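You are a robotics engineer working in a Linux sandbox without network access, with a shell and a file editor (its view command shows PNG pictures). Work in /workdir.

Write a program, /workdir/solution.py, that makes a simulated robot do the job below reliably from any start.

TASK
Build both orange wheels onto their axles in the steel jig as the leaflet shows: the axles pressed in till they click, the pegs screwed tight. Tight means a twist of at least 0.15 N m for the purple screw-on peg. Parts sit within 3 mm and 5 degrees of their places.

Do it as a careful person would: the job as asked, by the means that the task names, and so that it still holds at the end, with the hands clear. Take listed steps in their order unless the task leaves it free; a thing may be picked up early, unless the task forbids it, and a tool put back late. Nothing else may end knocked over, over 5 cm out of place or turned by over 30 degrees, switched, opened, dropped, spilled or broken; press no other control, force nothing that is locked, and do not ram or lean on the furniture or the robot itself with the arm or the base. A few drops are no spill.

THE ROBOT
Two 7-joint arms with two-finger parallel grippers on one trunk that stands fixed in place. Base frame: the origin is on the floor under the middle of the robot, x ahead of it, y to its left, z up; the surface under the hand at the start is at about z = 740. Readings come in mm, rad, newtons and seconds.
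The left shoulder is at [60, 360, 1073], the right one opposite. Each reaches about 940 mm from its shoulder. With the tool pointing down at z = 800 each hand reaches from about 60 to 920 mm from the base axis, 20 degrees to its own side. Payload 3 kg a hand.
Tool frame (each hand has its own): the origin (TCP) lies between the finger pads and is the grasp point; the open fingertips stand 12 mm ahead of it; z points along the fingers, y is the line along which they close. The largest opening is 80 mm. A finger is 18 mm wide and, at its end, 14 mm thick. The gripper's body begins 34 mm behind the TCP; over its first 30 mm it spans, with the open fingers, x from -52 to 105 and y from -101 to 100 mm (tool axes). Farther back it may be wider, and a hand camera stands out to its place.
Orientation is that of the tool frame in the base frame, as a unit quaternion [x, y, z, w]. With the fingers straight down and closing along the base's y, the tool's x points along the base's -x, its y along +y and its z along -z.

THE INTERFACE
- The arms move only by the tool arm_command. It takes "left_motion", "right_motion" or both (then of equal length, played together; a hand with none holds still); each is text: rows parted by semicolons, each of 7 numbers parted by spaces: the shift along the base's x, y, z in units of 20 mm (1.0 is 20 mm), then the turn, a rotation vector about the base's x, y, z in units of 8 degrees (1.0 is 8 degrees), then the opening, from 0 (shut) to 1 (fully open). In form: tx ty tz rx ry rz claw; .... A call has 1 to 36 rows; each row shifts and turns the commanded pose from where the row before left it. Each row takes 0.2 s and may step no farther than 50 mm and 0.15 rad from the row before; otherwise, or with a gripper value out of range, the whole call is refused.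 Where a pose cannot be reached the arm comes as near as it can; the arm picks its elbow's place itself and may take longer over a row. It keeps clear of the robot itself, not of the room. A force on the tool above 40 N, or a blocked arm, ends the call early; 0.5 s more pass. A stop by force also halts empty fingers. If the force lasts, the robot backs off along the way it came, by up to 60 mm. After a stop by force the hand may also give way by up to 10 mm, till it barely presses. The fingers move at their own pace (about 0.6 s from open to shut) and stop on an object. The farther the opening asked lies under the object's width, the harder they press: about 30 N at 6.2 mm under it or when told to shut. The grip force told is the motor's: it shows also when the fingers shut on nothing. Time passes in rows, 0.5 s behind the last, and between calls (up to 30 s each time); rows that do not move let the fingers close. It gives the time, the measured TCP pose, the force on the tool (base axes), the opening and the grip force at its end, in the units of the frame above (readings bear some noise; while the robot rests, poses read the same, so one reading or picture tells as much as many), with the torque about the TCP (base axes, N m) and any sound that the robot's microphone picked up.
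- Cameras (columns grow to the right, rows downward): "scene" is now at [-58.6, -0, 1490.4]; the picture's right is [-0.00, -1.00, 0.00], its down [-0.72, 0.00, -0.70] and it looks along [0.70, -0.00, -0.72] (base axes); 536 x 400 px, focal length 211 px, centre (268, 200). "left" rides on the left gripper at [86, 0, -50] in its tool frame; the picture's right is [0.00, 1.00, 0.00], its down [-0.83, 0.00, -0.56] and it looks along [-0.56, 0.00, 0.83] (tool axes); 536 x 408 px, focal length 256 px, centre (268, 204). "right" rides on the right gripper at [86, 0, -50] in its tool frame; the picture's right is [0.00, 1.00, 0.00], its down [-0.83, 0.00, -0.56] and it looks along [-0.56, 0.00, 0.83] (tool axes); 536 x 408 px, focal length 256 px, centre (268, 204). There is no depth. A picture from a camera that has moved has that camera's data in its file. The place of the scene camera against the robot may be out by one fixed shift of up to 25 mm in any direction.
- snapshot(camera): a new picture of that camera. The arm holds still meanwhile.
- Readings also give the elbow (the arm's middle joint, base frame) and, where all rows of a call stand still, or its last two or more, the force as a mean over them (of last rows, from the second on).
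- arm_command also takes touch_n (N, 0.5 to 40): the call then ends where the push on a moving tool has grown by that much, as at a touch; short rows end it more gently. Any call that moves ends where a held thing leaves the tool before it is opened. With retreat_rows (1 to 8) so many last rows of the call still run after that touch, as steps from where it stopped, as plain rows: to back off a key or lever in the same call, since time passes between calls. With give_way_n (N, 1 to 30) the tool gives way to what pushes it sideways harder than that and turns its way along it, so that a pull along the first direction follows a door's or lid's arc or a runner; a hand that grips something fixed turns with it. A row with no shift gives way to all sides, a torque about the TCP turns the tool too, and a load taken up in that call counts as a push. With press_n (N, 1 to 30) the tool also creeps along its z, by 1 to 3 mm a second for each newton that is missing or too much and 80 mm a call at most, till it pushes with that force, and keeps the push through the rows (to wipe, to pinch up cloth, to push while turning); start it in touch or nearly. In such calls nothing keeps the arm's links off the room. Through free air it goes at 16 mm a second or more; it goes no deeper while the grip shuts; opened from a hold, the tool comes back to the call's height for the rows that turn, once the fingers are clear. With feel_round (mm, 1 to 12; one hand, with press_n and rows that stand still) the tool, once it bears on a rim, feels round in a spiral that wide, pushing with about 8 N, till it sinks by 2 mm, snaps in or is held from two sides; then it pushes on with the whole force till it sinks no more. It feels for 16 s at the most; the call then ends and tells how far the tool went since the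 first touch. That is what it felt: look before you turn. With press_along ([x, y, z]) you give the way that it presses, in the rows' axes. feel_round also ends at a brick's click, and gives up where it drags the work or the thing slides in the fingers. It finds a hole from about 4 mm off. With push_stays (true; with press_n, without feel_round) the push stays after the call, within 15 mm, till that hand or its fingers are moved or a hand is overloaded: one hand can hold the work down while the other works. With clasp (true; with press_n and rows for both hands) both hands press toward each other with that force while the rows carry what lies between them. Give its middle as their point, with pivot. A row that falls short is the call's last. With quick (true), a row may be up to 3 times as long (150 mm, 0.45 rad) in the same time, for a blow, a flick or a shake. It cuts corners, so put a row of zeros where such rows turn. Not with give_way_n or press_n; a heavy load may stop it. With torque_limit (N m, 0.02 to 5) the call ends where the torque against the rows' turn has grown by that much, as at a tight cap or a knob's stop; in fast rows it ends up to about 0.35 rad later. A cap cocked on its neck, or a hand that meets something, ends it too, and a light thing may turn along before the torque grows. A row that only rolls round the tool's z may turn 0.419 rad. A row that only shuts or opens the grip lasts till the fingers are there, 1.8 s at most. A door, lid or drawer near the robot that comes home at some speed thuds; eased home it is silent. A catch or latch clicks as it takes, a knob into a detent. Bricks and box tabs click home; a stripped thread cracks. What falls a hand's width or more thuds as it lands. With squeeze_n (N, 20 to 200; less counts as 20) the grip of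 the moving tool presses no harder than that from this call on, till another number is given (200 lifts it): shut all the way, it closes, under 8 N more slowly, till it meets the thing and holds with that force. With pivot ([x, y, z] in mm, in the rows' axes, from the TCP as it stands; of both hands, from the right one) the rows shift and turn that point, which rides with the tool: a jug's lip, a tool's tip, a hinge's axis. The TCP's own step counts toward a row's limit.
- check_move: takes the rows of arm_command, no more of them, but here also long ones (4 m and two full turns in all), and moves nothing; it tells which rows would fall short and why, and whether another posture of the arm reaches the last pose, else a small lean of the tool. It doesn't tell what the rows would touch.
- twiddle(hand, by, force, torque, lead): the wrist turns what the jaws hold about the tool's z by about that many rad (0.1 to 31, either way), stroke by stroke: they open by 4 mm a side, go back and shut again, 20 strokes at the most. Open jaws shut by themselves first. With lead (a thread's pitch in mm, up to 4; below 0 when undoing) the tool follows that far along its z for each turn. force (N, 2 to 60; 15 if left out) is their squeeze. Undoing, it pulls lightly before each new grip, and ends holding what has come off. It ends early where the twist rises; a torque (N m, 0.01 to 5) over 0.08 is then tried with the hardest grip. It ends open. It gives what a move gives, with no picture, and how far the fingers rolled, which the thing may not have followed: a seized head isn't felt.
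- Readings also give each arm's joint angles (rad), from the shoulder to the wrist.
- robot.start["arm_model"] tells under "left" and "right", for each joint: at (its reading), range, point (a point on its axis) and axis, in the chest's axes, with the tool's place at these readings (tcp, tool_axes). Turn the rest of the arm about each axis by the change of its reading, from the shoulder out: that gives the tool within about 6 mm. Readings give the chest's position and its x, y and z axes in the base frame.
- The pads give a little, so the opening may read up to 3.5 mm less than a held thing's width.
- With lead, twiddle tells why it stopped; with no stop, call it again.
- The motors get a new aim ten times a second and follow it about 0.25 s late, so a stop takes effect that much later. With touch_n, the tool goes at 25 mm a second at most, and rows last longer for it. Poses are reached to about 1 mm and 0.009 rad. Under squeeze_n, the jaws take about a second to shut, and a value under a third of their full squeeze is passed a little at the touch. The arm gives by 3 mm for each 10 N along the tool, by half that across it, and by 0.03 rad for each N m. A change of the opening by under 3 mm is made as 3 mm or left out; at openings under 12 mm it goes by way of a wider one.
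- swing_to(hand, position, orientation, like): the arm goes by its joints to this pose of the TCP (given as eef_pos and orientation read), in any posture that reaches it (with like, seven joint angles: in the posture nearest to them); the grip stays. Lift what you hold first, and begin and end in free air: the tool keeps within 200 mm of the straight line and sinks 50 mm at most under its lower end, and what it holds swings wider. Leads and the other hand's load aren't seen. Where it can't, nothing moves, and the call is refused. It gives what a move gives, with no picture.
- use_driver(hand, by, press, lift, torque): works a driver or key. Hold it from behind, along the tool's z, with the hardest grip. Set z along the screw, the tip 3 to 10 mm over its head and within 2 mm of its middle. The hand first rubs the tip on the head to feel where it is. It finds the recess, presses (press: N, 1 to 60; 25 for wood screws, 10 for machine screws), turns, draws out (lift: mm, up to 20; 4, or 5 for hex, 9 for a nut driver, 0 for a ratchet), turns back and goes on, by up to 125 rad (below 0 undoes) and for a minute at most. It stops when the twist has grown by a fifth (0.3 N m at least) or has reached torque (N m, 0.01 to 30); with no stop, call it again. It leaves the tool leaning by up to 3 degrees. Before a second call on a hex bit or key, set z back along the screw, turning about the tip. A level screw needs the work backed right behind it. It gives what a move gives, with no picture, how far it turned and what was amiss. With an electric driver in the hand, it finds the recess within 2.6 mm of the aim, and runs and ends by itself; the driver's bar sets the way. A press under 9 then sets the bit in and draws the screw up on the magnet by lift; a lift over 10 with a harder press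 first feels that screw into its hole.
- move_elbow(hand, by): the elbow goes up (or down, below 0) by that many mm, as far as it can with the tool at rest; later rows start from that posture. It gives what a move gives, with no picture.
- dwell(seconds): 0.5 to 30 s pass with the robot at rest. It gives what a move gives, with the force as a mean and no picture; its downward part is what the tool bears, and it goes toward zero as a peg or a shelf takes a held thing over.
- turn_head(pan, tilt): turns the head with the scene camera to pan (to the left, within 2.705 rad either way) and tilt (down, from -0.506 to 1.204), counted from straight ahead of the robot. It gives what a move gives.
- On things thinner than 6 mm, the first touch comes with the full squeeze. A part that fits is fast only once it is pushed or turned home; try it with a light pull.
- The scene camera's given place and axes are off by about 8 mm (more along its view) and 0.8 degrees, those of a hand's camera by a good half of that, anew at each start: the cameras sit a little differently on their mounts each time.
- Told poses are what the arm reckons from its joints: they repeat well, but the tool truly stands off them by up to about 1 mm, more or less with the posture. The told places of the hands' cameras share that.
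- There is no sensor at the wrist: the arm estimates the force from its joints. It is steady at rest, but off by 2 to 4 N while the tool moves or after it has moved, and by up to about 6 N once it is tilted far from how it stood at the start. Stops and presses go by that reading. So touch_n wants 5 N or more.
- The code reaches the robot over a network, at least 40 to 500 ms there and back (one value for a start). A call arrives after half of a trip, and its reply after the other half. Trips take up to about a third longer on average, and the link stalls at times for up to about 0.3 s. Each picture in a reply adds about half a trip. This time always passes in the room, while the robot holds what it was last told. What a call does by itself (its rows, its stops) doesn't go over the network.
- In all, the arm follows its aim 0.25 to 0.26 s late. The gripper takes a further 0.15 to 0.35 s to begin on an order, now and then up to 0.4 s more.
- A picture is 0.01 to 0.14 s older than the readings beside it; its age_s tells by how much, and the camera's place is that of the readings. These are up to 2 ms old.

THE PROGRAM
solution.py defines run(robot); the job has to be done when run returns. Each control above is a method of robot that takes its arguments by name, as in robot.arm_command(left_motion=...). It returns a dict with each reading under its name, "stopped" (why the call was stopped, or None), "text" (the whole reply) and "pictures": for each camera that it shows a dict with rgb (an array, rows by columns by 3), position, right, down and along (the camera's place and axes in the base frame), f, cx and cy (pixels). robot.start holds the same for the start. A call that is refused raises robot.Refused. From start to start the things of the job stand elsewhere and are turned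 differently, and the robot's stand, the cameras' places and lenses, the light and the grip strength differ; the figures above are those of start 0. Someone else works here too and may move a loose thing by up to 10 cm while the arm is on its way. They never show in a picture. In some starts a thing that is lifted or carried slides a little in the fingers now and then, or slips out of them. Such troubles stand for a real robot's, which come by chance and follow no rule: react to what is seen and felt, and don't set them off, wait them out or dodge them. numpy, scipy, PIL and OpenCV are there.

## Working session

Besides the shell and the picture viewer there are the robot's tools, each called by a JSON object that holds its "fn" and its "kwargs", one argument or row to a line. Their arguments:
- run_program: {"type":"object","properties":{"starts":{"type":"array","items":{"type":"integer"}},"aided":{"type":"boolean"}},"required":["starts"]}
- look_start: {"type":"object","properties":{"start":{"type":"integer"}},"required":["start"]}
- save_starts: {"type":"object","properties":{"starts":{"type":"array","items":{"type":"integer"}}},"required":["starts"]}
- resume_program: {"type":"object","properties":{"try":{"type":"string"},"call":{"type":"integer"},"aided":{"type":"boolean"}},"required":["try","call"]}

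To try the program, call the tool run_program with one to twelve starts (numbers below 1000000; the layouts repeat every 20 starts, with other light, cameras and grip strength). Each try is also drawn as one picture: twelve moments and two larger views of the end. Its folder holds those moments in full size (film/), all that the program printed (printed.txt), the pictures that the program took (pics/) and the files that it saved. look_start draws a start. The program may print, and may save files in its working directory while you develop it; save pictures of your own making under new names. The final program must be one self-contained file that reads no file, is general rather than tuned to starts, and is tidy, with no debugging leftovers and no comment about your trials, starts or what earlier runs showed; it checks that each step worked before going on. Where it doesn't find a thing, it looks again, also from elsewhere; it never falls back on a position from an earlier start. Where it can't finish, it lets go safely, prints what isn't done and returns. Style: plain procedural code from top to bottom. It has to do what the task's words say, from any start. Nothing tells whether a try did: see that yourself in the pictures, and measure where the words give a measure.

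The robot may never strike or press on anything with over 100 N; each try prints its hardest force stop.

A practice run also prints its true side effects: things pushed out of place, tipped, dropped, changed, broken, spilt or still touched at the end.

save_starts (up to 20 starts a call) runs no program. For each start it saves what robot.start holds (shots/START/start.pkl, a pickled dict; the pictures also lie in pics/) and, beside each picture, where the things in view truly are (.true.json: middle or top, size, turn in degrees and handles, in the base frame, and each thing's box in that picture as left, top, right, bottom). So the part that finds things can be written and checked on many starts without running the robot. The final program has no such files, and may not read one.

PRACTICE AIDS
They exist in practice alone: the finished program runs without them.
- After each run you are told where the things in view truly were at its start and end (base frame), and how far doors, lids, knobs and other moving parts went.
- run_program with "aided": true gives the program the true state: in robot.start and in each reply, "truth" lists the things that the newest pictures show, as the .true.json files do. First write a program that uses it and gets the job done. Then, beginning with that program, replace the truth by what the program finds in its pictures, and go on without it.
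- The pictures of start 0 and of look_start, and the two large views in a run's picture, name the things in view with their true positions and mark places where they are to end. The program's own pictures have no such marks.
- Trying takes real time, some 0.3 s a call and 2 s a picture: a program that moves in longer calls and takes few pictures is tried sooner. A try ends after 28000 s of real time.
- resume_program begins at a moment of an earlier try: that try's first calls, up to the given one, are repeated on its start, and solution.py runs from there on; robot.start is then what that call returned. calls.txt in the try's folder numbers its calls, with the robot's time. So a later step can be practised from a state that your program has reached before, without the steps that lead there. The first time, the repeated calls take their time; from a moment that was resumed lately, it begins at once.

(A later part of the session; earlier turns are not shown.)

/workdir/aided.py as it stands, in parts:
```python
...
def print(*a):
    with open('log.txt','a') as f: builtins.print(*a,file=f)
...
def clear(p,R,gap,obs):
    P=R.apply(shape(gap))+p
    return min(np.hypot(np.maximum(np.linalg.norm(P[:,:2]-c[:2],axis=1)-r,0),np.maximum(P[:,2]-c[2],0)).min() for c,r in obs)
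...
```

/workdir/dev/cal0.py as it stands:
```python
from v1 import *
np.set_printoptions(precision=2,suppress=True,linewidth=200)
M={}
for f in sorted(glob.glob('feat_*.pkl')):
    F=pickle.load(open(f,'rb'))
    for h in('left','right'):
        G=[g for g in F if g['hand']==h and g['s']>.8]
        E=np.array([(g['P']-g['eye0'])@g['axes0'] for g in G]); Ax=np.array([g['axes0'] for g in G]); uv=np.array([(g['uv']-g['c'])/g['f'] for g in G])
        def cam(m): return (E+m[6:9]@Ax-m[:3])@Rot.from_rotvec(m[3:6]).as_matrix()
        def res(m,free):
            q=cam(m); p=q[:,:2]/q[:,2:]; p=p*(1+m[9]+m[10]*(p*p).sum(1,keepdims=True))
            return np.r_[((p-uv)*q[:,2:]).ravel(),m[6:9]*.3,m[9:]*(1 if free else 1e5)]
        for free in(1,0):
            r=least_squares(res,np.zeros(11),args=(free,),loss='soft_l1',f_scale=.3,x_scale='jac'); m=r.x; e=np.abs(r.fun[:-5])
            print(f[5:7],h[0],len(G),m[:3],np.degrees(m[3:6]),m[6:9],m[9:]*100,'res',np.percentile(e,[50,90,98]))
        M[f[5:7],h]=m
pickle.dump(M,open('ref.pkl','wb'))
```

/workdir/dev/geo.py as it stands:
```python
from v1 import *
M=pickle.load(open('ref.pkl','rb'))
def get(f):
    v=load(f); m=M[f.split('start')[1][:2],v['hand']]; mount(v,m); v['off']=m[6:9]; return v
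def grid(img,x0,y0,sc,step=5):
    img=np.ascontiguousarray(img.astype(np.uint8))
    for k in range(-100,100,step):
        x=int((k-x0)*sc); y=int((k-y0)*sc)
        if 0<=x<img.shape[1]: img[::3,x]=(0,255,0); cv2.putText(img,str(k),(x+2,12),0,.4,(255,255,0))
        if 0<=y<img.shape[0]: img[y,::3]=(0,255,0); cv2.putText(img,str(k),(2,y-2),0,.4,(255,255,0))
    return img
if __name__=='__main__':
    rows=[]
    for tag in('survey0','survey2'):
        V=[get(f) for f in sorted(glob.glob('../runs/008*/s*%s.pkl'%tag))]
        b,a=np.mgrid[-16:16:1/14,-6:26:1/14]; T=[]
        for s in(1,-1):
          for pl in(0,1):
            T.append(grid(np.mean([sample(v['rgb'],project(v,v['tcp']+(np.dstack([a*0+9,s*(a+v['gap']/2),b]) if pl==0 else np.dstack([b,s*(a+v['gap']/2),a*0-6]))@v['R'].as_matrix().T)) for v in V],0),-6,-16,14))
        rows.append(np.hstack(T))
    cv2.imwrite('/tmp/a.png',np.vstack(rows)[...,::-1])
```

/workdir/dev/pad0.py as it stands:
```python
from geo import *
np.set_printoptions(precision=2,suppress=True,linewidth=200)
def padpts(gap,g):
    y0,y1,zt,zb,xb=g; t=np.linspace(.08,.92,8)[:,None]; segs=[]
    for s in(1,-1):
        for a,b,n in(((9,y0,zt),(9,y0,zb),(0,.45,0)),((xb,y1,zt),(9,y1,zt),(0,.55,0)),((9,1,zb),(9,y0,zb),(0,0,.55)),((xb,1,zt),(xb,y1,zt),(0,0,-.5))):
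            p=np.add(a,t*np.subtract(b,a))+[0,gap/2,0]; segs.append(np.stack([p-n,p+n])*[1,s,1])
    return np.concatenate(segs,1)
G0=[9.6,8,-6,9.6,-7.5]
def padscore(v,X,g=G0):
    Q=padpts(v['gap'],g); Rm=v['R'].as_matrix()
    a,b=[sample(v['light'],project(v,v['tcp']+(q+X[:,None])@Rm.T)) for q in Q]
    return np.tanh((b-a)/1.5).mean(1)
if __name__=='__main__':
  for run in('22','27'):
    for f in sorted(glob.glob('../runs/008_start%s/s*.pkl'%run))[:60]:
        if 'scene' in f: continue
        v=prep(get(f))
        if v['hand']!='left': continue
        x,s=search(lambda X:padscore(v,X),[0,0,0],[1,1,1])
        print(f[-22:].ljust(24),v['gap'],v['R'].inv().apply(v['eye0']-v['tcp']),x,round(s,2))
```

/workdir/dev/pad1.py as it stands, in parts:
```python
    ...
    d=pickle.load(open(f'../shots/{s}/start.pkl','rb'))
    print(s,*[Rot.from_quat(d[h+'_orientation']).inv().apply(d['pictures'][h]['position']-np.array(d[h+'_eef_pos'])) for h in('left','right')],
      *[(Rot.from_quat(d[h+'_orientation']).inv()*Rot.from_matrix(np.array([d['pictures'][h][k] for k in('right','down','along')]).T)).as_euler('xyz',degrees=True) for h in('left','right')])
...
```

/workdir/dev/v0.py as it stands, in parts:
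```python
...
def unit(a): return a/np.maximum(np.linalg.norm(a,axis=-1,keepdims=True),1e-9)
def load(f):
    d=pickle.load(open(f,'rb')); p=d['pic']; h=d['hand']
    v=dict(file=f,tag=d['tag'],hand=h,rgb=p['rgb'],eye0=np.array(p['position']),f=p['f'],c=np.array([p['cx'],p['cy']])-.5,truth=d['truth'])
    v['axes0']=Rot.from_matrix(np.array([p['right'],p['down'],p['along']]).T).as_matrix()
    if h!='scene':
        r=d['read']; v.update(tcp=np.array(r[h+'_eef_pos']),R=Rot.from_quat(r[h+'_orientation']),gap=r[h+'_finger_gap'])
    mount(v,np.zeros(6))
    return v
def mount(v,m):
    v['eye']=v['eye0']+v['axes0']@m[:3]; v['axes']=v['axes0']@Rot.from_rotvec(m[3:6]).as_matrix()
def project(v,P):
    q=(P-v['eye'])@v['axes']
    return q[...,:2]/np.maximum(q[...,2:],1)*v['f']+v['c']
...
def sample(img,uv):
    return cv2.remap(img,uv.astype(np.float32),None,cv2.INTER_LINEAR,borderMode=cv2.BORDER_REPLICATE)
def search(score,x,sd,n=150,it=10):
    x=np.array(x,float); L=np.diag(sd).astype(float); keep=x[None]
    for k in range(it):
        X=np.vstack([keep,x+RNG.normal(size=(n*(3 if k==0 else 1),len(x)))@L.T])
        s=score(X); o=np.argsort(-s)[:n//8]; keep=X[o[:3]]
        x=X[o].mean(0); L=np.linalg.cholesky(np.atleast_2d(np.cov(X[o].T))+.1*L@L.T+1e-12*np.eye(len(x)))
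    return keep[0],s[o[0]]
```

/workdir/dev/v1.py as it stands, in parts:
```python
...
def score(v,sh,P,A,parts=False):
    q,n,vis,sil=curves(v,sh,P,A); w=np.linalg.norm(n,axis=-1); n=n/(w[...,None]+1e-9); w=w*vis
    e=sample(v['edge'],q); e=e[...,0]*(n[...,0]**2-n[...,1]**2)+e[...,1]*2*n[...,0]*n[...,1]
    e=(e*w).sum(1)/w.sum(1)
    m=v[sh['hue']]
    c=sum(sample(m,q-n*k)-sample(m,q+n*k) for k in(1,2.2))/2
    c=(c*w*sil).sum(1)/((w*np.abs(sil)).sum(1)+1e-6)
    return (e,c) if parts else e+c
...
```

```bash
cd /workdir/dev && cat > pad2.py <<'E'
from geo import *
np.set_printoptions(precision=2,suppress=True,linewidth=200)
T={}
for run in sorted(glob.glob('../runs/008*')):
    V=[load(f) for f in sorted(glob.glob(run+'/s*.pkl')) if 'scene' not in f]
    F=pickle.load(open('feat_%s.pkl'%run[-2:],'rb')); D={v['file']:v for v in V}
    for h in('left','right'):
        W=[v for v in V if v['hand']==h]
        A=np.vstack([np.hstack([v['R'].as_matrix(),np.eye(3)]) for v in W]+[np.eye(6)[5:]*.1]); b=np.r_[np.concatenate([v['eye0']-v['tcp'] for v in W]),0]
        x=np.linalg.lstsq(A,b,rcond=None)[0]; e=(b-A@x)[:-1].reshape(-1,3)
        for v,q in zip(W,e): T.setdefault(v['tag'].split('_')[-1],[]).append(q)
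        G=[g for g in F if g['hand']==h and g['s']>.8]
        Rn=Rot.concatenate([v['R'].inv()*Rot.from_matrix(v['axes0']) for v in W]).mean()
        out=[]
        for mode in(0,1):
            eye=[g['eye0'] if mode==0 else D[g['file']]['tcp']+g['axes0']@Rn.inv().apply(x[:3]) for g in G]
            E=np.array([(g['P']-c)@g['axes0'] for g,c in zip(G,eye)]); Ax=np.array([g['axes0'] for g in G]); uv=np.array([(g['uv']-g['c'])/g['f'] for g in G])
            def res(m):
                q=(E+m[6:9]@Ax-m[:3])@Rot.from_rotvec(m[3:6]).as_matrix()
                return np.r_[(q[:,:2]-uv*q[:,2:]).ravel(),m[6:9]*.3]
            r=least_squares(res,np.zeros(9),loss='soft_l1',f_scale=.3,x_scale='jac'); out+=[r.x[6:9],np.percentile(np.abs(r.fun),[50,90])]
        print(run[-2:],h[0],x[:3],x[3:],e.std(0),'|',*out)
for k,e in T.items(): print(k,np.mean(e,0),np.std(e,0))
E
python pad2.py
```

```text
22 l [ 86.11   0.03 -51.76] [ 0.4  -0.95  0.04] [0.2  0.19 0.21] | [ 0.12 -1.18 -0.03] [0.12 0.3 ] [-0.21 -0.24 -0.  ] [0.15 0.42]
22 r [ 86.09  -0.06 -49.89] [-0.18  1.37 -0.17] [0.2  0.19 0.29] | [0.01 1.38 0.02] [0.14 0.41] [-0.02  0.1  -0.05] [0.17 0.49]
23 l [ 86.04  -0.02 -51.65] [ 0.89 -0.26  0.19] [0.16 0.15 0.16] | [ 1.22 -0.17  0.02] [0.12 0.39] [ 0.29 -0.06  0.  ] [0.11 0.32]
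23 r [ 86.28  -0.05 -49.5 ] [-1.02  0.97  0.21] [0.18 0.2  0.19] | [-0.7   1.14  0.08] [0.13 0.43] [0.4  0.1  0.04] [0.15 0.45]
24 l [ 86.03   0.12 -52.95] [-0.98 -0.58 -1.37] [0.16 0.19 0.2 ] | [-0.68 -0.68  0.04] [0.16 0.44] [ 0.37 -0.14  0.05] [0.13 0.37]
24 r [ 86.29   0.02 -50.11] [ 1.16  0.26 -0.27] [0.14 0.15 0.21] | [1.1  0.12 0.01] [0.13 0.35] [-0.   -0.07 -0.07] [0.11 0.36]
26 l [ 86.41   0.1  -52.05] [-0.71 -0.61 -0.32] [0.15 0.15 0.19] | [-0.73 -0.51  0.04] [0.14 0.28] [0.1  0.03 0.04] [0.13 0.27]
26 r [ 86.14  -0.04 -49.07] [1.21 0.13 0.68] [0.17 0.13 0.17] | [ 1.37 -0.16 -0.01] [0.1  0.36] [ 0.15 -0.44 -0.  ] [0.14 0.4 ]
27 l [ 86.15   0.14 -50.7 ] [ 0.63 -0.8   1.01] [0.19 0.21 0.25] | [ 0.75 -0.73 -0.02] [0.11 0.38] [-0.01  0.3  -0.04] [0.15 0.52]
27 r [ 83.84  -0.04 -46.05] [-0.5   1.16  0.34] [0.18 0.18 0.26] | [-0.37  1.   -0.03] [0.15 0.35] [ 0.09 -0.13 -0.01] [0.12 0.34]
28 l [ 86.34   0.16 -51.06] [-0.76 -0.37  0.45] [0.18 0.16 0.2 ] | [-1.49  0.05  0.01] [0.19 0.55] [-0.66  0.47  0.03] [0.19 0.56]
28 r [ 86.23  -0.14 -50.44] [ 1.01  0.03 -0.53] [0.19 0.16 0.18] | [ 1.42 -0.33  0.47] [0.14 0.35] [ 0.41 -0.31  1.18] [0.12 0.3 ]
29 l [ 86.37   0.04 -51.38] [ 0.84 -0.23  0.02] [0.23 0.21 0.3 ] | [ 0.16 -0.08  0.27] [0.18 0.47] [-0.55  0.17  1.  ] [0.13 0.33]
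29 r [ 88.84   0.08 -48.52] [-0.48  0.5  -0.14] [0.21 0.19 0.24] | [-0.88  0.16 -0.68] [0.15 0.37] [-0.07 -0.28 -0.54] [0.12 0.29]
31 l [ 86.12   0.08 -51.37] [-0.05 -0.87  0.09] [0.17 0.21 0.19] | [ 0.62 -0.66  0.  ] [0.13 0.32] [0.66 0.3  0.  ] [0.11 0.31]
31 r [ 86.05  -0.04 -49.68] [0.19 1.04 0.19] [0.18 0.18 0.2 ] | [0.8  1.14 0.03] [0.12 0.32] [0.42 0.15 0.04] [0.11 0.38]
32 l [ 86.15   0.16 -51.34] [-0.08 -1.26  0.45] [0.24 0.2  0.28] | [-0.26 -0.93  1.85] [0.13 0.38] [0.08 0.3  0.61] [0.1  0.26]
32 r [ 86.42   0.22 -50.59] [ 0.74  1.15 -0.78] [0.15 0.17 0.22] | [ 1.18  0.26 -0.81] [0.13 0.42] [ 0.49 -0.73 -0.32] [0.12 0.39]
33 l [ 86.23   0.03 -51.71] [ 0.88  0.3  -0.11] [0.16 0.19 0.22] | [1.   0.44 0.02] [0.12 0.34] [0.13 0.11 0.01] [0.14 0.38]
33 r [ 86.23  -0.07 -48.95] [-1.19  0.11  0.88] [0.17 0.17 0.21] | [-0.93  0.51 -0.06] [0.16 0.37] [ 0.27  0.25 -0.05] [0.15 0.45]
35 l [ 86.16   0.06 -51.15] [ 0.9  -0.4   0.52] [0.22 0.2  0.2 ] | [ 0.83 -0.69  0.06] [0.17 0.4 ] [ 0.2  -0.23  0.1 ] [0.12 0.37]
35 r [ 86.02  -0.04 -49.47] [-1.18  0.79  0.28] [0.21 0.17 0.15] | [-0.82  1.01 -0.02] [0.12 0.45] [ 0.22  0.12 -0.  ] [0.14 0.37]
37 l [ 86.24   0.19 -51.23] [-0.5  -0.9   0.34] [0.19 0.18 0.27] | [-0.16 -0.38  0.16] [0.11 0.39] [0.23 0.41 0.  ] [0.12 0.5 ]
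37 r [ 86.33   0.05 -49.51] [1.03 0.6  0.37] [0.13 0.21 0.28] | [ 1.43  1.13 -0.02] [0.13 0.36] [ 0.33  0.29 -0.05] [0.17 0.37]
high [0.05 0.02 0.03] [0.14 0.24 0.26]
survey0 [-0.09 -0.01  0.01] [0.18 0.16 0.17]
survey1 [-0.06 -0.05  0.02] [0.18 0.16 0.19]
survey2 [-0.   -0.01 -0.07] [0.13 0.14 0.19]
survey3 [ 0.04 -0.    0.03] [0.28 0.24 0.22]
far [-0.04 -0.02 -0.01] [0.17 0.18 0.2 ]
above [ 0.   -0.   -0.01] [0.18 0.17 0.2 ]
grip [ 0.02  0.01 -0.07] [0.16 0.16 0.17]
over [ 0.02  0.02 -0.04] [0.16 0.18 0.2 ]
done [ 0.01 -0.    0.15] [0.21 0.21 0.3 ]
stuck [ 0.02 -0.02 -0.02] [0.17 0.16 0.16]
felt [-0.01  0.01 -0.05] [0.15 0.17 0.13]
lost [0.01 0.   0.  ] [0.25 0.2  0.33]
lying [-0.07 -0.01 -0.06] [0.2  0.13 0.15]
```

```bash
cd /workdir/dev && python - <<'E'
s=open('v0.py').read()
s=s.replace("    mount(v,np.zeros(6))\n","        v['eye0']=v['tcp']+v['R'].apply([86,0,-50])\n    mount(v,np.zeros(6))\n")
open('v0.py','w').write(s)
E
export OMP_NUM_THREADS=1 OPENBLAS_NUM_THREADS=1; python feat.py; python cal0.py >/dev/null
cat > pad3.py <<'E'
from pad0 import *
from scipy.optimize import minimize
S=[]
for run in sorted(glob.glob('../runs/008*')):
    V=[get(f) for f in sorted(glob.glob(run+'/s*.pkl')) if any(k in f for k in('survey','high','tube_done','tube_far'))]
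    for h in('left','right'):
        W=[v for v in V if v['hand']==h]
        for v in W: v['light']=np.log(cv2.GaussianBlur(v['rgb'].astype(np.float32),(0,0),.7)+12).mean(2)
        S.append([run[-2:],h,W,np.zeros(3)])
g=np.array(G0,float)
for it in range(3):
    for s in S: s[3]=search(lambda X:sum(padscore(v,X,g) for v in s[2]),s[3],[.7]*3,n=48,it=8)[0]
    def f(G): return np.array([sum(padscore(v,s[3][None],q)[0] for s in S[::3] for v in s[2][::2]) for q in G])
    g=search(f,g,[.2]*5,n=24,it=6)[0]; print(g)
for s in S:
    X=np.array([search(lambda X:padscore(v,X,g),s[3],[.5]*3,n=48,it=8)[0] for v in s[2]])
    print(s[0],s[1][0],s[3],X[:,0],X.std(0))
print([v['gap'] for v in s[2]])
rows=[]
for k in(1,-1):
    b,a=np.mgrid[-16:16:1/14,-6:26:1/14]; T=[]
    for s in(1,-1):
      for pl in(0,1):
        T.append(grid(np.mean([sample(v['rgb'],project(v,v['tcp']+(o+(np.dstack([a*0+9,s*(a+v['gap']/2),b]) if pl==0 else np.dstack([b,s*(a+v['gap']/2),a*0+g[2]])))@v['R'].as_matrix().T)) for v,o in[(q[2][k],q[3]) for q in S]],0)**.7*5,-6,-16,14))
    rows.append(np.hstack(T))
cv2.imwrite('/tmp/a.png',np.vstack(rows)[...,::-1])
E
time python pad3.py
```

```text
[86, 86, 84, 86, 89, 97, 91, 85, 95, 101, 85, 87]
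[ 9.55  8.09 -5.96  9.6  -7.37]
[ 9.54  8.08 -5.95  9.62 -7.35]
[ 9.52  8.06 -6.    9.63 -7.17]
22 l [-1.4   0.67  0.28] [-1.27 -1.34 -1.23 -1.72 -1.36 -1.7  -1.88] [0.24 0.09 0.22]
22 r [-0.72 -0.11 -0.12] [-0.58 -0.66 -0.68 -0.9  -0.68 -0.85 -0.72] [0.1  0.12 0.09]
23 l [-0.98  0.44  0.42] [-0.81 -0.97 -0.91 -1.24 -0.95 -1.21 -1.45] [0.21 0.09 0.21]
23 r [-1.09  0.26  0.4 ] [-1.02 -1.08 -1.1  -1.31 -1.14 -1.36 -1.16] [0.12 0.07 0.12]
24 l [-0.76 -0.12  0.94] [-0.8  -0.69 -0.82 -1.2  -0.71 -0.63 -0.91] [0.18 0.09 0.07]
24 r [-0.63  0.06  0.09] [-0.56 -0.56 -0.58 -1.31 -0.48 -0.61 -0.97] [0.28 0.06 0.08]
26 l [-0.49  0.01  0.27] [-0.53 -0.49 -0.35 -0.76 -0.41 -0.51 -0.51] [0.12 0.1  0.02]
26 r [-0.59 -0.33  0.72] [-0.52 -0.45 -0.59 -1.13 -0.5  -0.8  -0.71] [0.22 0.1  0.14]
27 l [-0.81 -0.11 -0.03] [-0.63 -0.77 -0.8  -1.05 -0.72 -1.   -0.84] [0.14 0.12 0.15]
27 r [-1.02 -0.32  0.04] [-0.81 -0.97 -0.91 -1.38 -0.87 -1.39 -1.7 ] [0.32 0.12 0.18]
28 l [-0.26 -0.3   0.84] [-0.21 -0.24 -0.29 -0.45 -0.15 -0.2  -0.27] [0.09 0.08 0.08]
28 r [-0.5   0.03 -0.8 ] [-0.45 -0.49 -0.64 -0.6  -0.38 -0.73 -0.34] [0.13 0.05 0.1 ]
29 l [-0.71 -0.1  -0.67] [-0.59 -0.66 -0.69 -0.78 -0.76 -0.64 -1.15] [0.17 0.09 0.14]
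29 r [-0.63  0.02  0.89] [-0.45 -0.58 -0.66 -0.87 -0.49 -0.56 -1.13] [0.22 0.07 0.11]
31 l [-0.69  0.26  0.37] [-0.59 -0.74 -0.64 -0.89 -0.77 -0.62 -1.13] [0.18 0.13 0.14]
31 r [-0.82  0.11  0.29] [-0.82 -0.77 -0.88 -0.96 -0.7  -0.68 -0.78] [0.09 0.15 0.11]
32 l [-1.15 -0.21  0.2 ] [-1.2  -1.04 -1.05 -1.36 -1.19 -1.08 -1.11] [0.1  0.12 0.08]
32 r [-0.87 -0.23  1.  ] [-0.72 -0.82 -0.77 -1.07 -0.77 -1.3  -0.86] [0.19 0.12 0.13]
33 l [-1.05  0.12  0.05] [-1.01 -1.07 -0.88 -1.17 -0.99 -1.11 -1.52] [0.19 0.07 0.19]
33 r [-1.03 -0.03  0.24] [-0.86 -1.03 -0.84 -1.22 -1.14 -1.36 -1.27] [0.19 0.07 0.14]
35 l [-0.84 -0.19  0.23] [-0.9  -0.82 -0.9  -0.55 -0.74 -0.82 -0.87] [0.11 0.11 0.09]
35 r [-0.96  0.05  0.84] [-0.95 -0.93 -0.9  -1.22 -1.02 -1.02 -0.8 ] [0.12 0.11 0.06]
37 l [-0.54  0.05  0.2 ] [-0.45 -0.53 -0.5  -0.7  -0.48 -0.62 -0.56] [0.08 0.11 0.13]
37 r [-0.73  0.1   1.14] [-0.74 -0.58 -0.7  -0.83 -0.65 -0.8  -0.8 ] [0.08 0.11 0.16]
[80.0, 80.0, 80.0, 30.5, 79.6, 44.8, 24.4]
real	0m7.171s
user	0m6.853s
sys	0m0.316s
```

View /tmp/a.png

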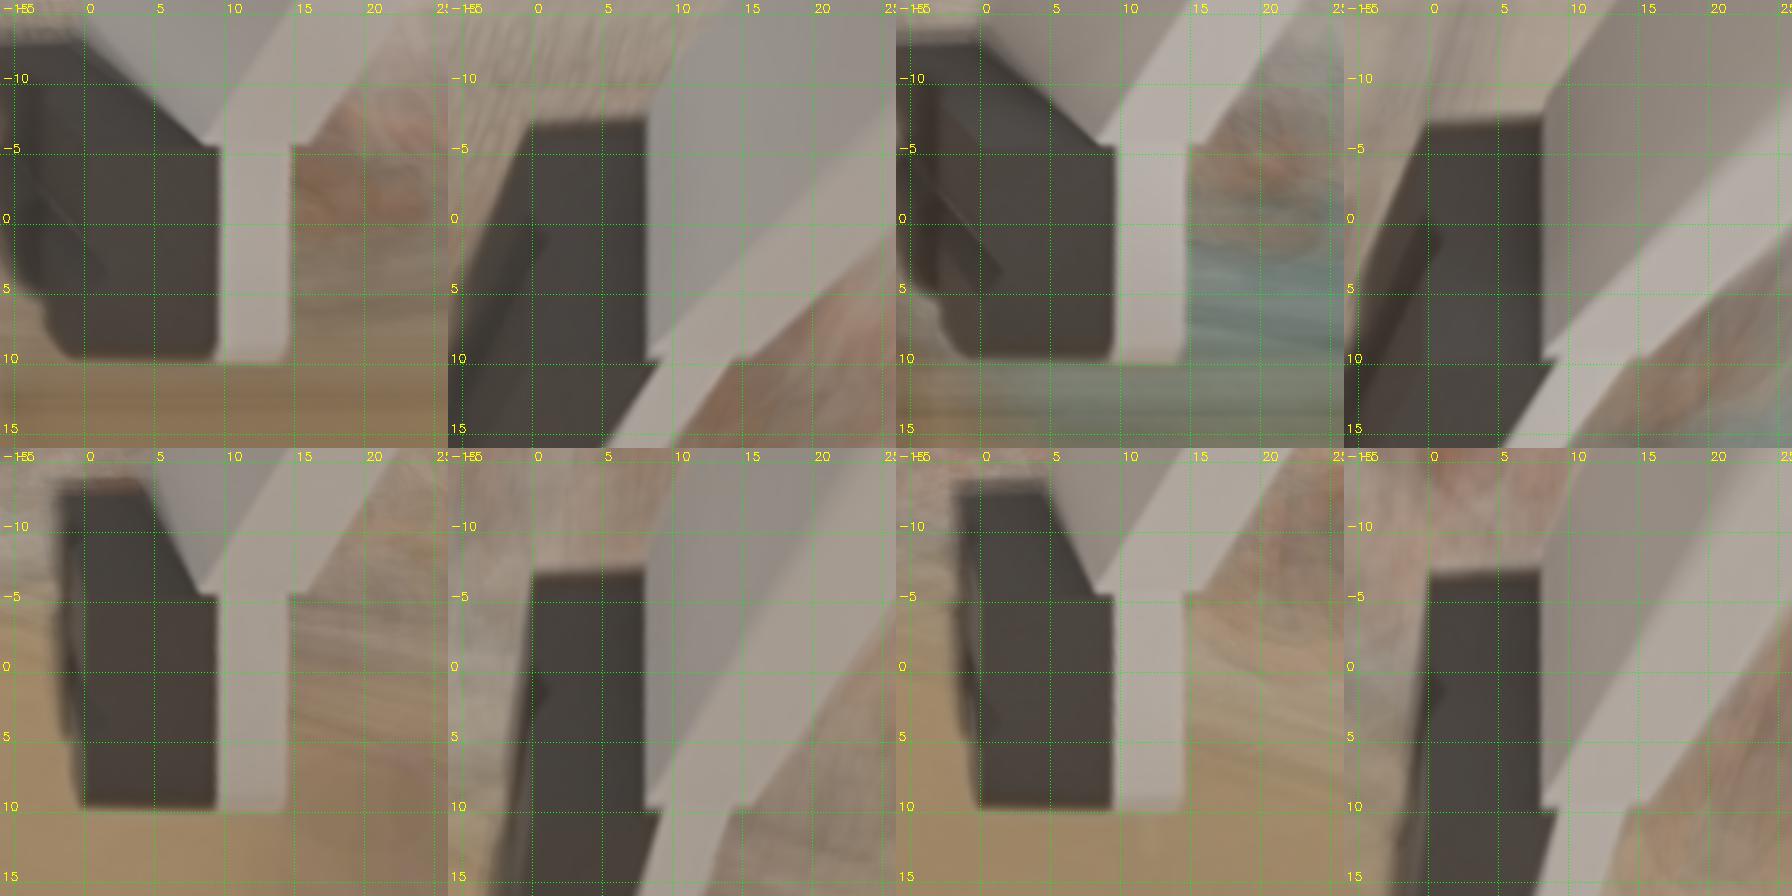

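```bash
cd /workdir/dev && cat > geo2.py <<'E'
from geo import *
def board(run):
    d=pickle.load(open(glob.glob(run+'/s004*')[0],'rb')); t=max([t for t in d['truth'] if 'scooter' in t['name']],key=lambda t:t['centre'][1])
    return np.array([t['centre'][0]-80,t['centre'][1]-280,0])
if __name__=='__main__':
  tiles=[]
  for pat,name,ztop,R,sc,zc in[('gold_above','gold',769,14,13,765),('tube_above','tube',770,14,13,765),('bearing_above','bearing',767,14,13,765),('peg_far','peg',798,28,6.5,775),
     ('scooter_far','scooter',786,60.7,3,774),('silver_above','silver short',768,36.4,5,785),('black_above','black',768,45.5,4,788),('silver_over',70,782,18.2,10,775),('black_over',-70,782,18.2,10,775),('gold_over',70,782,36.4,5,805)]:
    A=[];B=[]
    for run in sorted(glob.glob('../runs/008*')):
        for f in sorted(glob.glob(run+'/s*%s.pkl'%pat))[:1 if 'over' in pat else 9]:
            v=get(f)
            if isinstance(name,str):
                c=[t for t in v['truth'] if name in t['name']]
                t=min(c,key=lambda t:np.linalg.norm(t['centre']-v['tcp'])); P=np.r_[t['centre'][:2],0]
                if name=='peg' and t['foot_top_z'][1]!=798: continue
            else: P=board(run)+[-50,name,0]
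            P=P+v['off']; U=unit((v['eye']-P)*[1,1,0]); V=np.cross(Z,U)
            b,a=(np.mgrid[:364,:364]+.5)/sc-R
            A.append(sample(v['rgb'],project(v,P+Z*ztop+a[...,None]*V+b[...,None]*U)))
            B.append(sample(v['rgb'],project(v,P+Z*zc+a[...,None]*V-b[...,None]*Z)))
    tiles+=[grid(np.mean(X,0)**.7*5.2,-R,-R,sc,10 if sc<5 else 5) for X in(A,B)]
  cv2.imwrite('/tmp/a.png',np.vstack([np.hstack(tiles[i:i+4]) for i in range(0,20,4)])[...,::-1])
E
python geo2.py
```

```text
(no output)
```

View /tmp/a.png

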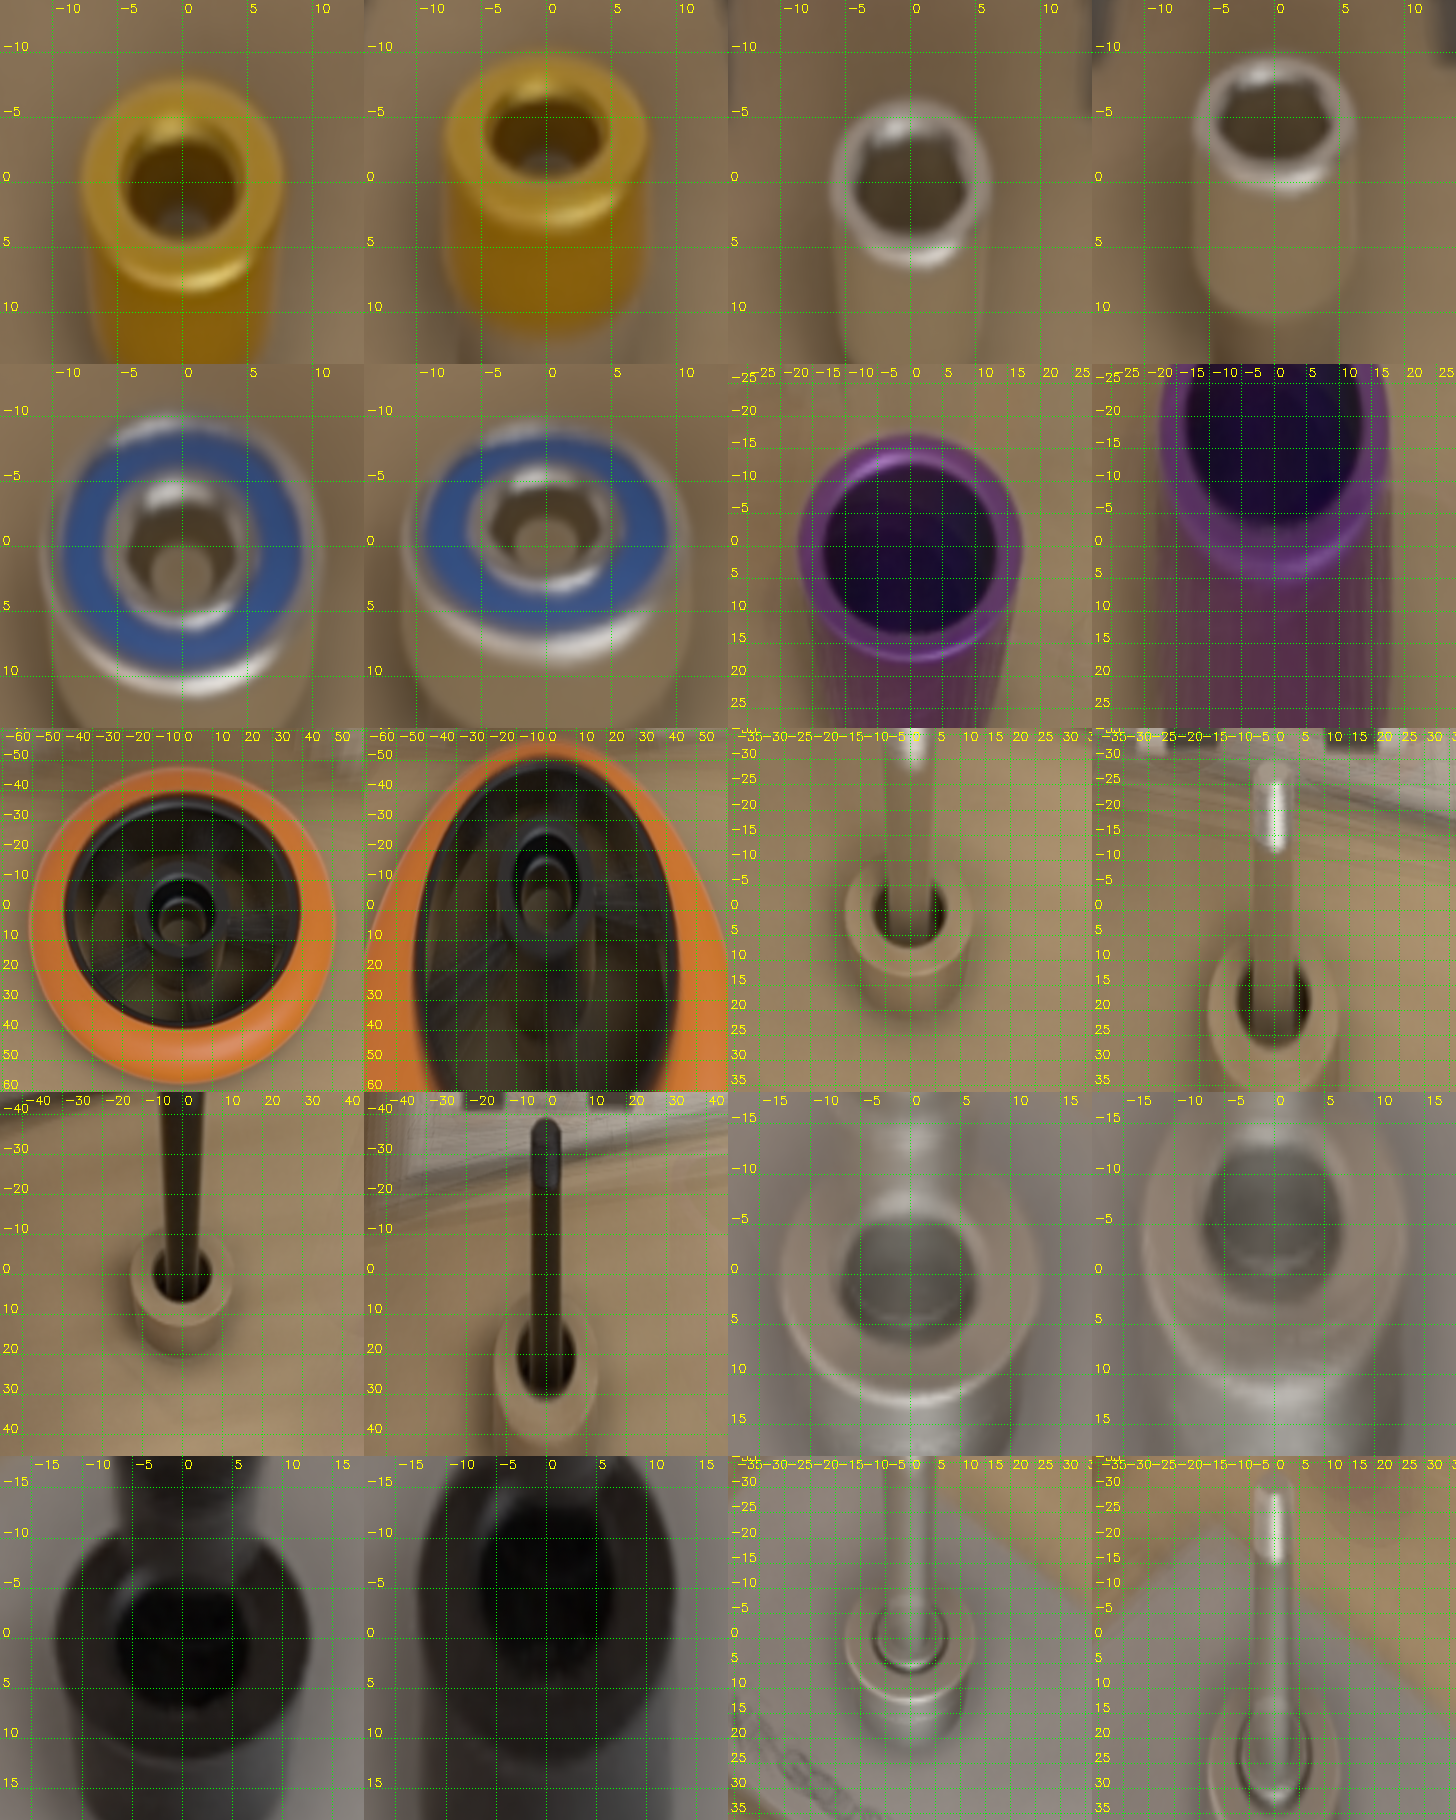

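```bash
cd /workdir/dev && cat > vis.py <<'E'
import cv2
import numpy as np
from scipy.optimize import least_squares
from scipy.spatial.transform import Rotation as Rot

X, Y, Z = np.eye(3)
SIDE = {"left": 1, "right": -1}
RANDOM = np.random.default_rng(0)

# Every part is a body of revolution about its middle, its axis pointing up once it is built in.
# body: cylinders (radius, foot, top).  rings: circles on its faces (radius, height, cue), seen from
# above if their height is over 0.  cue: which map tells the part from what is round it; a ring's
# cue is 1 where that map is higher inside the ring, -1 where it is higher outside.
SHAPES = {
    "gold spacer": dict(cue="gold", body=[(7.9, -4.5, 4.5)], rings=[(4.4, 4.2, 0), (4.4, -4.2, 0)]),
    "red spacer": dict(cue="red", body=[(7.9, -7.5, 7.5)], rings=[(4.4, 7.2, 0), (4.4, -7.2, 0)]),
    "bearing": dict(cue="blue", body=[(11, -3.5, 3.5)],
                    rings=[(9.3, 3.3, 1), (6, 3.3, -1), (9.3, -3.3, 1), (6, -3.3, -1)]),
    "core tube": dict(cue="shine", body=[(6.1, -5, 5)], rings=[(4.3, 4.7, -1), (4.3, -4.7, -1)]),
    "wheel": dict(cue="orange", body=[], tyre=(43, 12), rings=[(39.5, 11.8, -1), (39.5, -11.8, -1)]),
    "peg": dict(cue="purple", body=[(17.3, -23, 23)], rings=[(13.3, 22.8, 0), (4.5, -23, 0)]),
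    "silver axle": dict(cue="shine", body=[(4, -22.5, 29.5), (6.5, -30.5, -22.5)], rings=[]),
    "black axle": dict(cue="dark", body=[(4, -28.5, 35.5), (6.5, -36.5, -28.5)], rings=[]),
    "silver socket": dict(cue="shine", body=[(12.7, -9, 9)], rings=[(6.8, 8.6, -1)]),
    "black socket": dict(cue="dark", body=[(12.7, -9, 9)], rings=[(6.8, 8.6, 0)]),
    "holder": dict(cue="shine", body=[(12.5, -8, 8), (4, 8, 52)], rings=[(7.3, 8, -1)]),
}
# Colours as seen from that of wood in the plane of log(R/G), log(B/G):
# direction and half width in degrees, and the distances between which they fade in.
HUES = {"red": (10, 24, .3, .8), "purple": (74, 28, .2, .7), "blue": (122, 17, .45, .85),
        "orange": (-42, 24, .2, .6), "gold": (-80, 17, .15, .5)}
MOUNT = {}


def unit(a):
    return a / np.maximum(np.linalg.norm(a, axis=-1, keepdims=True), 1e-9)


def ramp(x, zero, one):
    return np.clip((x - zero) / (one - zero), 0, 1)


def blur(image, sigma):
    return cv2.GaussianBlur(image, (0, 0), sigma)


def sample(image, pixels):
    return cv2.remap(image, pixels.astype(np.float32), None, cv2.INTER_LINEAR)


def climb(score, seeds, spread, count=64, rounds=9):
    """Random search for the highest score, from the best of the seeds on. Gives the point and its score."""
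    best = np.atleast_2d(seeds).astype(float)
    best = best[np.argsort(-score(best))[:3]]
    middle, shape = best[0], np.diag(spread).astype(float)
    for k in range(rounds):
        tried = np.vstack([best, middle + RANDOM.normal(size=(count * (1 if k else 3), len(middle))) @ shape.T])
        scores = score(tried)
        elite = tried[np.argsort(-scores)[:count // 8]]
        best, middle = elite[:3], elite.mean(0)
        shape = np.linalg.cholesky(np.cov(elite.T) + .15 * shape @ shape.T + 1e-12 * np.eye(len(middle)))
    return best[0], scores.max()


def read_picture(hand, picture, tcp, turn, gap):
    """A view: the maps of edges and colours in a picture, with the place of the hand that took it."""
    logs = np.log(blur(picture["rgb"].astype(np.float32), .7) + 12)
    told = Rot.from_matrix(np.array([picture[k] for k in ("right", "down", "along")]).T)
    mount = MOUNT.setdefault(hand, dict(tcp=told.inv().apply(tcp - picture["position"]), turn=np.zeros(3),
                                        wood=np.median(logs[:220, 100:-100], (0, 1))))
    view = dict(hand=hand, tcp=tcp, turn=turn, gap=gap, told=told, f=picture["f"],
                centre=np.array([picture["cx"], picture["cy"]]) - .5)
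    logs -= mount["wood"]
    red, blue = logs[..., 0] - logs[..., 1], logs[..., 2] - logs[..., 1]
    hue, strength = np.degrees(np.arctan2(blue, red)), np.hypot(red, blue)
    for name, (middle, width, faint, full) in HUES.items():
        view[name] = ramp(abs(hue - middle), width + 4, width - 4) * ramp(strength, faint, full)
    light = logs.mean(2)
    view["shine"] = 1.5 * light
    view["dark"] = ramp(logs.max(2), -.2, -1.)
    across, down = cv2.Scharr(logs, -1, 1, 0) / 32, cv2.Scharr(logs, -1, 0, 1) / 32
    slope = np.sqrt((across ** 2 + down ** 2).sum(2) + .04 ** 2)
    view["edge"] = np.dstack([(across ** 2 - down ** 2).sum(2), 2 * (across * down).sum(2)])
    view["edge"] /= (slope * (slope + .15))[..., None]
    place_camera(view)
    return view


def place_camera(view):
    """Puts the view's camera where its mount says, and masks the fingers and the picture's border."""
    mount = MOUNT[view["hand"]]
    view["axes"] = (view["told"] * Rot.from_rotvec(mount["turn"])).as_matrix()
    view["eye"] = view["tcp"] - view["axes"] @ mount["tcp"]
    view["free"] = np.pad(np.ones_like(view["dark"][3:-3, 3:-3]), 3)
    finger = np.array([(x, view["gap"] / 2 + y, z) for x in (-9, 9) for y, z in ((-1, 11), (15, 11), (-1, -7), (16, -7), (22, -27), (32, -27))])
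    for side in (1, -1):
        corners = project(view, view["tcp"] + view["turn"].apply(finger * (1, side, 1)))
        cv2.fillConvexPoly(view["free"], cv2.convexHull(corners.astype(np.int32)), 0)


def project(view, points):
    seen = (points - view["eye"]) @ view["axes"]
    return seen[..., :2] / np.maximum(seen[..., 2:], 1) * view["f"] + view["centre"]


def cast(view, pixels, height):
    """Where the rays of these pixels come down to that height."""
    rays = np.c_[(pixels - view["centre"]) / view["f"], np.ones(len(pixels))] @ view["axes"].T
    return view["eye"] + rays * (height - view["eye"][2]) / np.minimum(rays[:, 2:], -.01)


def outline(view, shape, places, axes):
    """For each pose of a shape: pixels on its edges, their outward normals, whether they show, their cues."""
    away = view["eye"] - places
    height = (away * axes).sum(1, keepdims=True)
    front = away - height * axes
    far = np.linalg.norm(front, axis=1, keepdims=True) + 1e-9
    frames = np.stack([front / far, np.cross(axes, front / far), axes], 1)
    angles = np.linspace(0, 2 * np.pi, 48 if "tyre" in shape else 24, endpoint=False)
    coloured = shape["cue"] not in ("blue", "shine")
    curves = []

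    def pixels(r, angle, z):
        local = np.stack(np.broadcast_arrays(r * np.cos(angle), r * np.sin(angle), z), -1)
        return project(view, places[:, None] + local @ frames)

    def add(points, along, inside, shows, cue):
        normals = along[..., ::-1] * (1, -1)
        normals *= np.sign((normals * (points - inside)).sum(-1, keepdims=True))
        curves.append((points, normals, np.broadcast_to(shows, points.shape[:2]), np.broadcast_to(cue, points.shape[:2])))

    def add_loop(r, z, shows, cue):
        points = pixels(r, angles, z)
        add(points, (np.roll(points, -1, 1) - np.roll(points, 1, 1)) / 2, points.mean(1, keepdims=True), shows, cue)

    for r, foot, top in shape["body"]:
        near = far * np.cos(angles) > r
        for z, facing in ((foot, height < foot), (top, height > top)):
            add_loop(r, z, near | facing, (near ^ facing) * coloured)
        levels = np.linspace(foot, top, 2 * int(np.clip(2 * (top - foot) / r, 4, 16)) + 1)[1::2]
        for side in (1, -1):
            angle = side * np.arccos(np.minimum(r / far, 1))
            points = pixels(r, angle, levels)
            add(points, np.gradient(points, axis=1), pixels(0, angle, levels), far > r, coloured)
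    for r, z, cue in shape["rings"]:
        add_loop(r, z, (height - z) * z > 0, cue)
    if "tyre" in shape:
        r, thick = shape["tyre"]
        out, up = far * np.cos(angles) - r, abs(height)
        graze = np.arctan2(up, out) - np.arccos(np.minimum(thick / np.hypot(out, up), 1))
        add_loop(r + thick * np.cos(graze), thick * np.sin(graze) * np.sign(height), True, 1)
    return [np.concatenate(column, 1) for column in zip(*curves)]


def likeness(views, kind, places, axes=Z):
    """How well the views bear out a part at each of these poses: 0 not at all, about 1 very well."""
    places, axes = np.broadcast_arrays(np.atleast_2d(places), axes)
    if len(places) > 1000:
        return np.concatenate([likeness(views, kind, places[k:k + 1000], axes[k:k + 1000])
                               for k in range(0, len(places), 1000)])
    total = seen = 0
    for view in views:
        points, normals, shows, cues = outline(view, SHAPES[kind], places, axes)
        length = np.linalg.norm(normals, axis=-1) * shows + 1e-9
        weight = length * sample(view["free"], points)
        normals = unit(normals)
        nx, ny = normals[..., 0], normals[..., 1]
        edge = sample(view["edge"], points)
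        edge = edge[..., 0] * (nx * nx - ny * ny) + edge[..., 1] * 2 * nx * ny
        image = view[SHAPES[kind]["cue"]]
        step = np.tanh(sum(sample(image, points - k * normals) - sample(image, points + k * normals) for k in (1, 2)) / 2)
        total += (edge * weight).sum(1) / length.sum(1) + (step * weight * cues).sum(1) / ((length * abs(cues)).sum(1) + 1)
        seen += weight.sum(1) / length.sum(1)
    return total / np.maximum(seen, .7 * min(len(views), 2))


def find_pads(views):
    """Sets where a hand's camera sits, from the dark finger pads in its views."""
    # edges of a pad: from, to, and a step from the dark side to the light one (y from the pad's face)
    edges = np.array([[(8.1, 9.5, -5.7), (8.1, 9.5, 10), (0, .5, 0)], [(-8.1, 8.05, -5.7), (8.1, 8.05, -5.7), (0, .6, 0)],
                      [(8.1, 1, 10), (8.1, 9.5, 10), (0, 0, .6)], [(-8.1, 1, -5.7), (-8.1, 8, -5.7), (0, 0, -.5)]])
    along = np.linspace(.08, .92, 8)[:, None, None]

    def contrast(tcps, width):
        total = 0
        for view in views:
            for side in (1, -1):
                shades = []
                for step in (-width, width):
                    points = edges[:, 0] * (1 - along) + edges[:, 1] * along + step * edges[:, 2] + Y * view["gap"] / 2
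                    seen = tcps[:, None] + view["turn"].apply(points.reshape(-1, 3) * (1, side, 1)) @ view["axes"]
                    shades.append(sample(view["shine"], seen[..., :2] / seen[..., 2:] * view["f"] + view["centre"]))
                total += np.tanh((shades[1] - shades[0]) / 2).mean(1)
        return total / (2 * len(views))

    mount = MOUNT[views[0]["hand"]]
    seeds = mount["tcp"] + RANDOM.normal(size=(8000, 3)) * (5, 5, 10)
    rough, _ = climb(lambda tcps: contrast(tcps, 3), np.vstack([mount["tcp"], seeds]), (1, 1, 2))
    mount["tcp"], score = climb(lambda tcps: contrast(tcps, 1), rough, (.7, .7, 1.5), 96, 12)
    for view in views:
        place_camera(view)
    return score
E
cat > tv.py <<'E'
from vis import *
import vis,pickle,glob,time,sys
cv2.setNumThreads(1)
np.set_printoptions(precision=2,suppress=True,linewidth=220)
def load(f):
    d=pickle.load(open(f,'rb')); h=d['hand']; r=d['read']
    v=read_picture(h,d['pic'],np.array(r[h+'_eef_pos']),Rot.from_quat(r[h+'_orientation']),r[h+'_finger_gap'])
    v.update(rgb=d['pic']['rgb'],truth=d.get('truth'),file=f,tag=d['tag']); return v
def overlay(v,items,size=70,sc=4,mid=None):
    c=project(v,np.array(items[0][1]) if mid is None else mid); o=np.round(c-size/2).astype(int)
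    im=cv2.warpAffine(v['rgb'],np.array([[sc,0,-o[0]*sc+(sc-1)/2],[0,sc,-o[1]*sc+(sc-1)/2]],float),(int(size*sc),)*2,flags=cv2.INTER_CUBIC)
    im=(255*(im/255)**.75).astype(np.uint8)
    for (k,P,A),col in zip(items,[(0,255,0),(0,255,255),(255,0,255)]*9):
        q,n,s,c=outline(v,SHAPES[k],np.array([P],float),np.array([A],float))
        for p in q[s]: cv2.circle(im,tuple(np.round(((p-o)*sc+(sc-1)/2)*16).astype(int).tolist()),14,col,-1,cv2.LINE_AA,4)
    return np.ascontiguousarray(im[::-1,::-1])
def sheet(T,cols,f='/tmp/a.png'):
    T=list(T)+[T[0]*0]*(-len(T)%cols)
    cv2.imwrite(f,np.vstack([np.hstack(T[i:i+cols]) for i in range(0,len(T),cols)])[...,::-1])
def label(im,s): cv2.putText(im,s,(2,12),0,.42,(255,255,0)); return im
RUNS=sorted(glob.glob('../runs/008*'))
E
cat > t1.py <<'E'
from tv import *
M=pickle.load(open('ref.pkl','rb'))
for run in RUNS:
    MOUNT.clear()
    for f in sorted(glob.glob(run+'/s*high.pkl')):
        v=load(f); t=time.time(); s=find_pads([v]); m=M[run[-2:],v['hand']]
        ref=Rot.from_rotvec(m[3:6]).inv().apply(v['told'].inv().apply(-v['turn'].apply([86,0,-50]))-m[:3])
        print(run[-2:],v['hand'][0],round(s,2),MOUNT[v['hand']]['tcp'],MOUNT[v['hand']]['tcp']-ref,MOUNT[v['hand']]['wood']-MOUNT[v['hand']]['wood'][1],round(time.time()-t,2))
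S=[]
for s in range(20):
    d=pickle.load(open(f'../shots/{s}/start.pkl','rb')); MOUNT.clear()
    for h in SIDE:
        v=read_picture(h,d['pictures'][h],np.array(d[h+'_eef_pos']),Rot.from_quat(d[h+'_orientation']),d[h+'_finger_gap']); S.append(find_pads([v]))
print(np.array(S))
E
export OMP_NUM_THREADS=1 OPENBLAS_NUM_THREADS=1; python t1.py
```

```text
22 l 0.53 [  1.47  45.5  100.39] [0.7  0.28 0.2 ] [ 0.22  0.   -0.29] 0.04
22 r 0.56 [ 2.2  43.01 79.88] [ 0.17 -0.06 -0.49] [ 0.26  0.   -0.34] 0.04
23 l 0.6 [-1.73 45.29 95.82] [ 0.36 -0.11  0.11] [ 0.23  0.   -0.35] 0.03
23 r 0.6 [ 0.03 44.6  89.86] [-0.04 -0.02  0.15] [ 0.2   0.   -0.34] 0.04
24 l 0.57 [-1.42 45.01 85.6 ] [-0.09 -0.45  0.36] [ 0.23  0.   -0.32] 0.03
24 r 0.59 [-4.66 41.67 86.22] [-0.14 -0.21 -0.39] [ 0.2   0.   -0.34] 0.03
26 l 0.57 [ 0.9  43.8  92.46] [-0.1  -0.35 -0.33] [ 0.21  0.   -0.34] 0.04
26 r 0.58 [ 4.37 41.33 95.24] [-0.55 -0.5   0.06] [ 0.23  0.   -0.35] 0.04
27 l 0.61 [ 4.42 38.8  87.9 ] [-0.11 -0.04 -0.42] [ 0.21  0.   -0.29] 0.04
27 r 0.52 [ -2.07  43.8  101.3 ] [-0.44 -0.01 -0.16] [ 0.2   0.   -0.28] 0.04
28 l 0.34 [ 2.74 42.24 89.28] [-0.03 -1.31  0.59] [ 0.25  0.   -0.34] 0.03
28 r 0.61 [ 5.22 42.37 91.59] [ 0.03  0.18 -1.04] [ 0.26  0.   -0.33] 0.04
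29 l 0.57 [-1.29 39.82 97.73] [-0.22  0.23 -0.93] [ 0.16  0.   -0.34] 0.04
29 r 0.51 [ 1.51 36.51 82.14] [ 0.11 -0.83  0.32] [ 0.19  0.   -0.35] 0.04
31 l 0.62 [ 0.5  44.76 82.23] [ 0.5  -0.33 -0.04] [ 0.24  0.   -0.3 ] 0.04
31 r 0.4 [ 2.47 46.83 91.5 ] [ 0.51  0.18 -0.2 ] [ 0.21  0.   -0.33] 0.04
32 l 0.57 [ 1.26 49.65 91.99] [-0.33  0.45  0.02] [ 0.22  0.   -0.32] 0.04
32 r 0.6 [ 1.29 42.05 88.13] [-0.22 -0.49  0.56] [ 0.23  0.   -0.31] 0.03
33 l 0.5 [-2.57 42.23 90.56] [-0.02  0.35 -0.15] [ 0.17  0.   -0.27] 0.03
33 r 0.5 [-2.4  44.65 90.07] [-0.04  0.05 -0.07] [ 0.2  0.  -0.3] 0.03
35 l 0.57 [-3.74 42.18 89.78] [-0.51  0.05 -0.11] [ 0.19  0.   -0.32] 0.04
35 r 0.53 [-2.63 40.75 98.96] [-0.16 -0.33  0.38] [ 0.25  0.   -0.32] 0.03
37 l 0.62 [ 4.98 44.99 82.86] [ 0.28 -0.4  -0.36] [ 0.24  0.   -0.35] 0.04
37 r 0.6 [ 0.74 45.29 89.11] [ 0.39 -0.56  0.48] [ 0.21  0.   -0.32] 0.04
[0.52 0.56 0.57 0.53 0.45 0.45 0.52 0.48 0.57 0.48 0.48 0.57 0.59 0.53 0.51 0.58 0.43 0.58 0.61 0.56 0.51 0.6  0.56 0.6  0.55 0.56 0.54 0.46 0.5  0.54 0.61 0.58 0.49 0.58 0.55 0.56 0.56 0.57 0.6  0.58]
```

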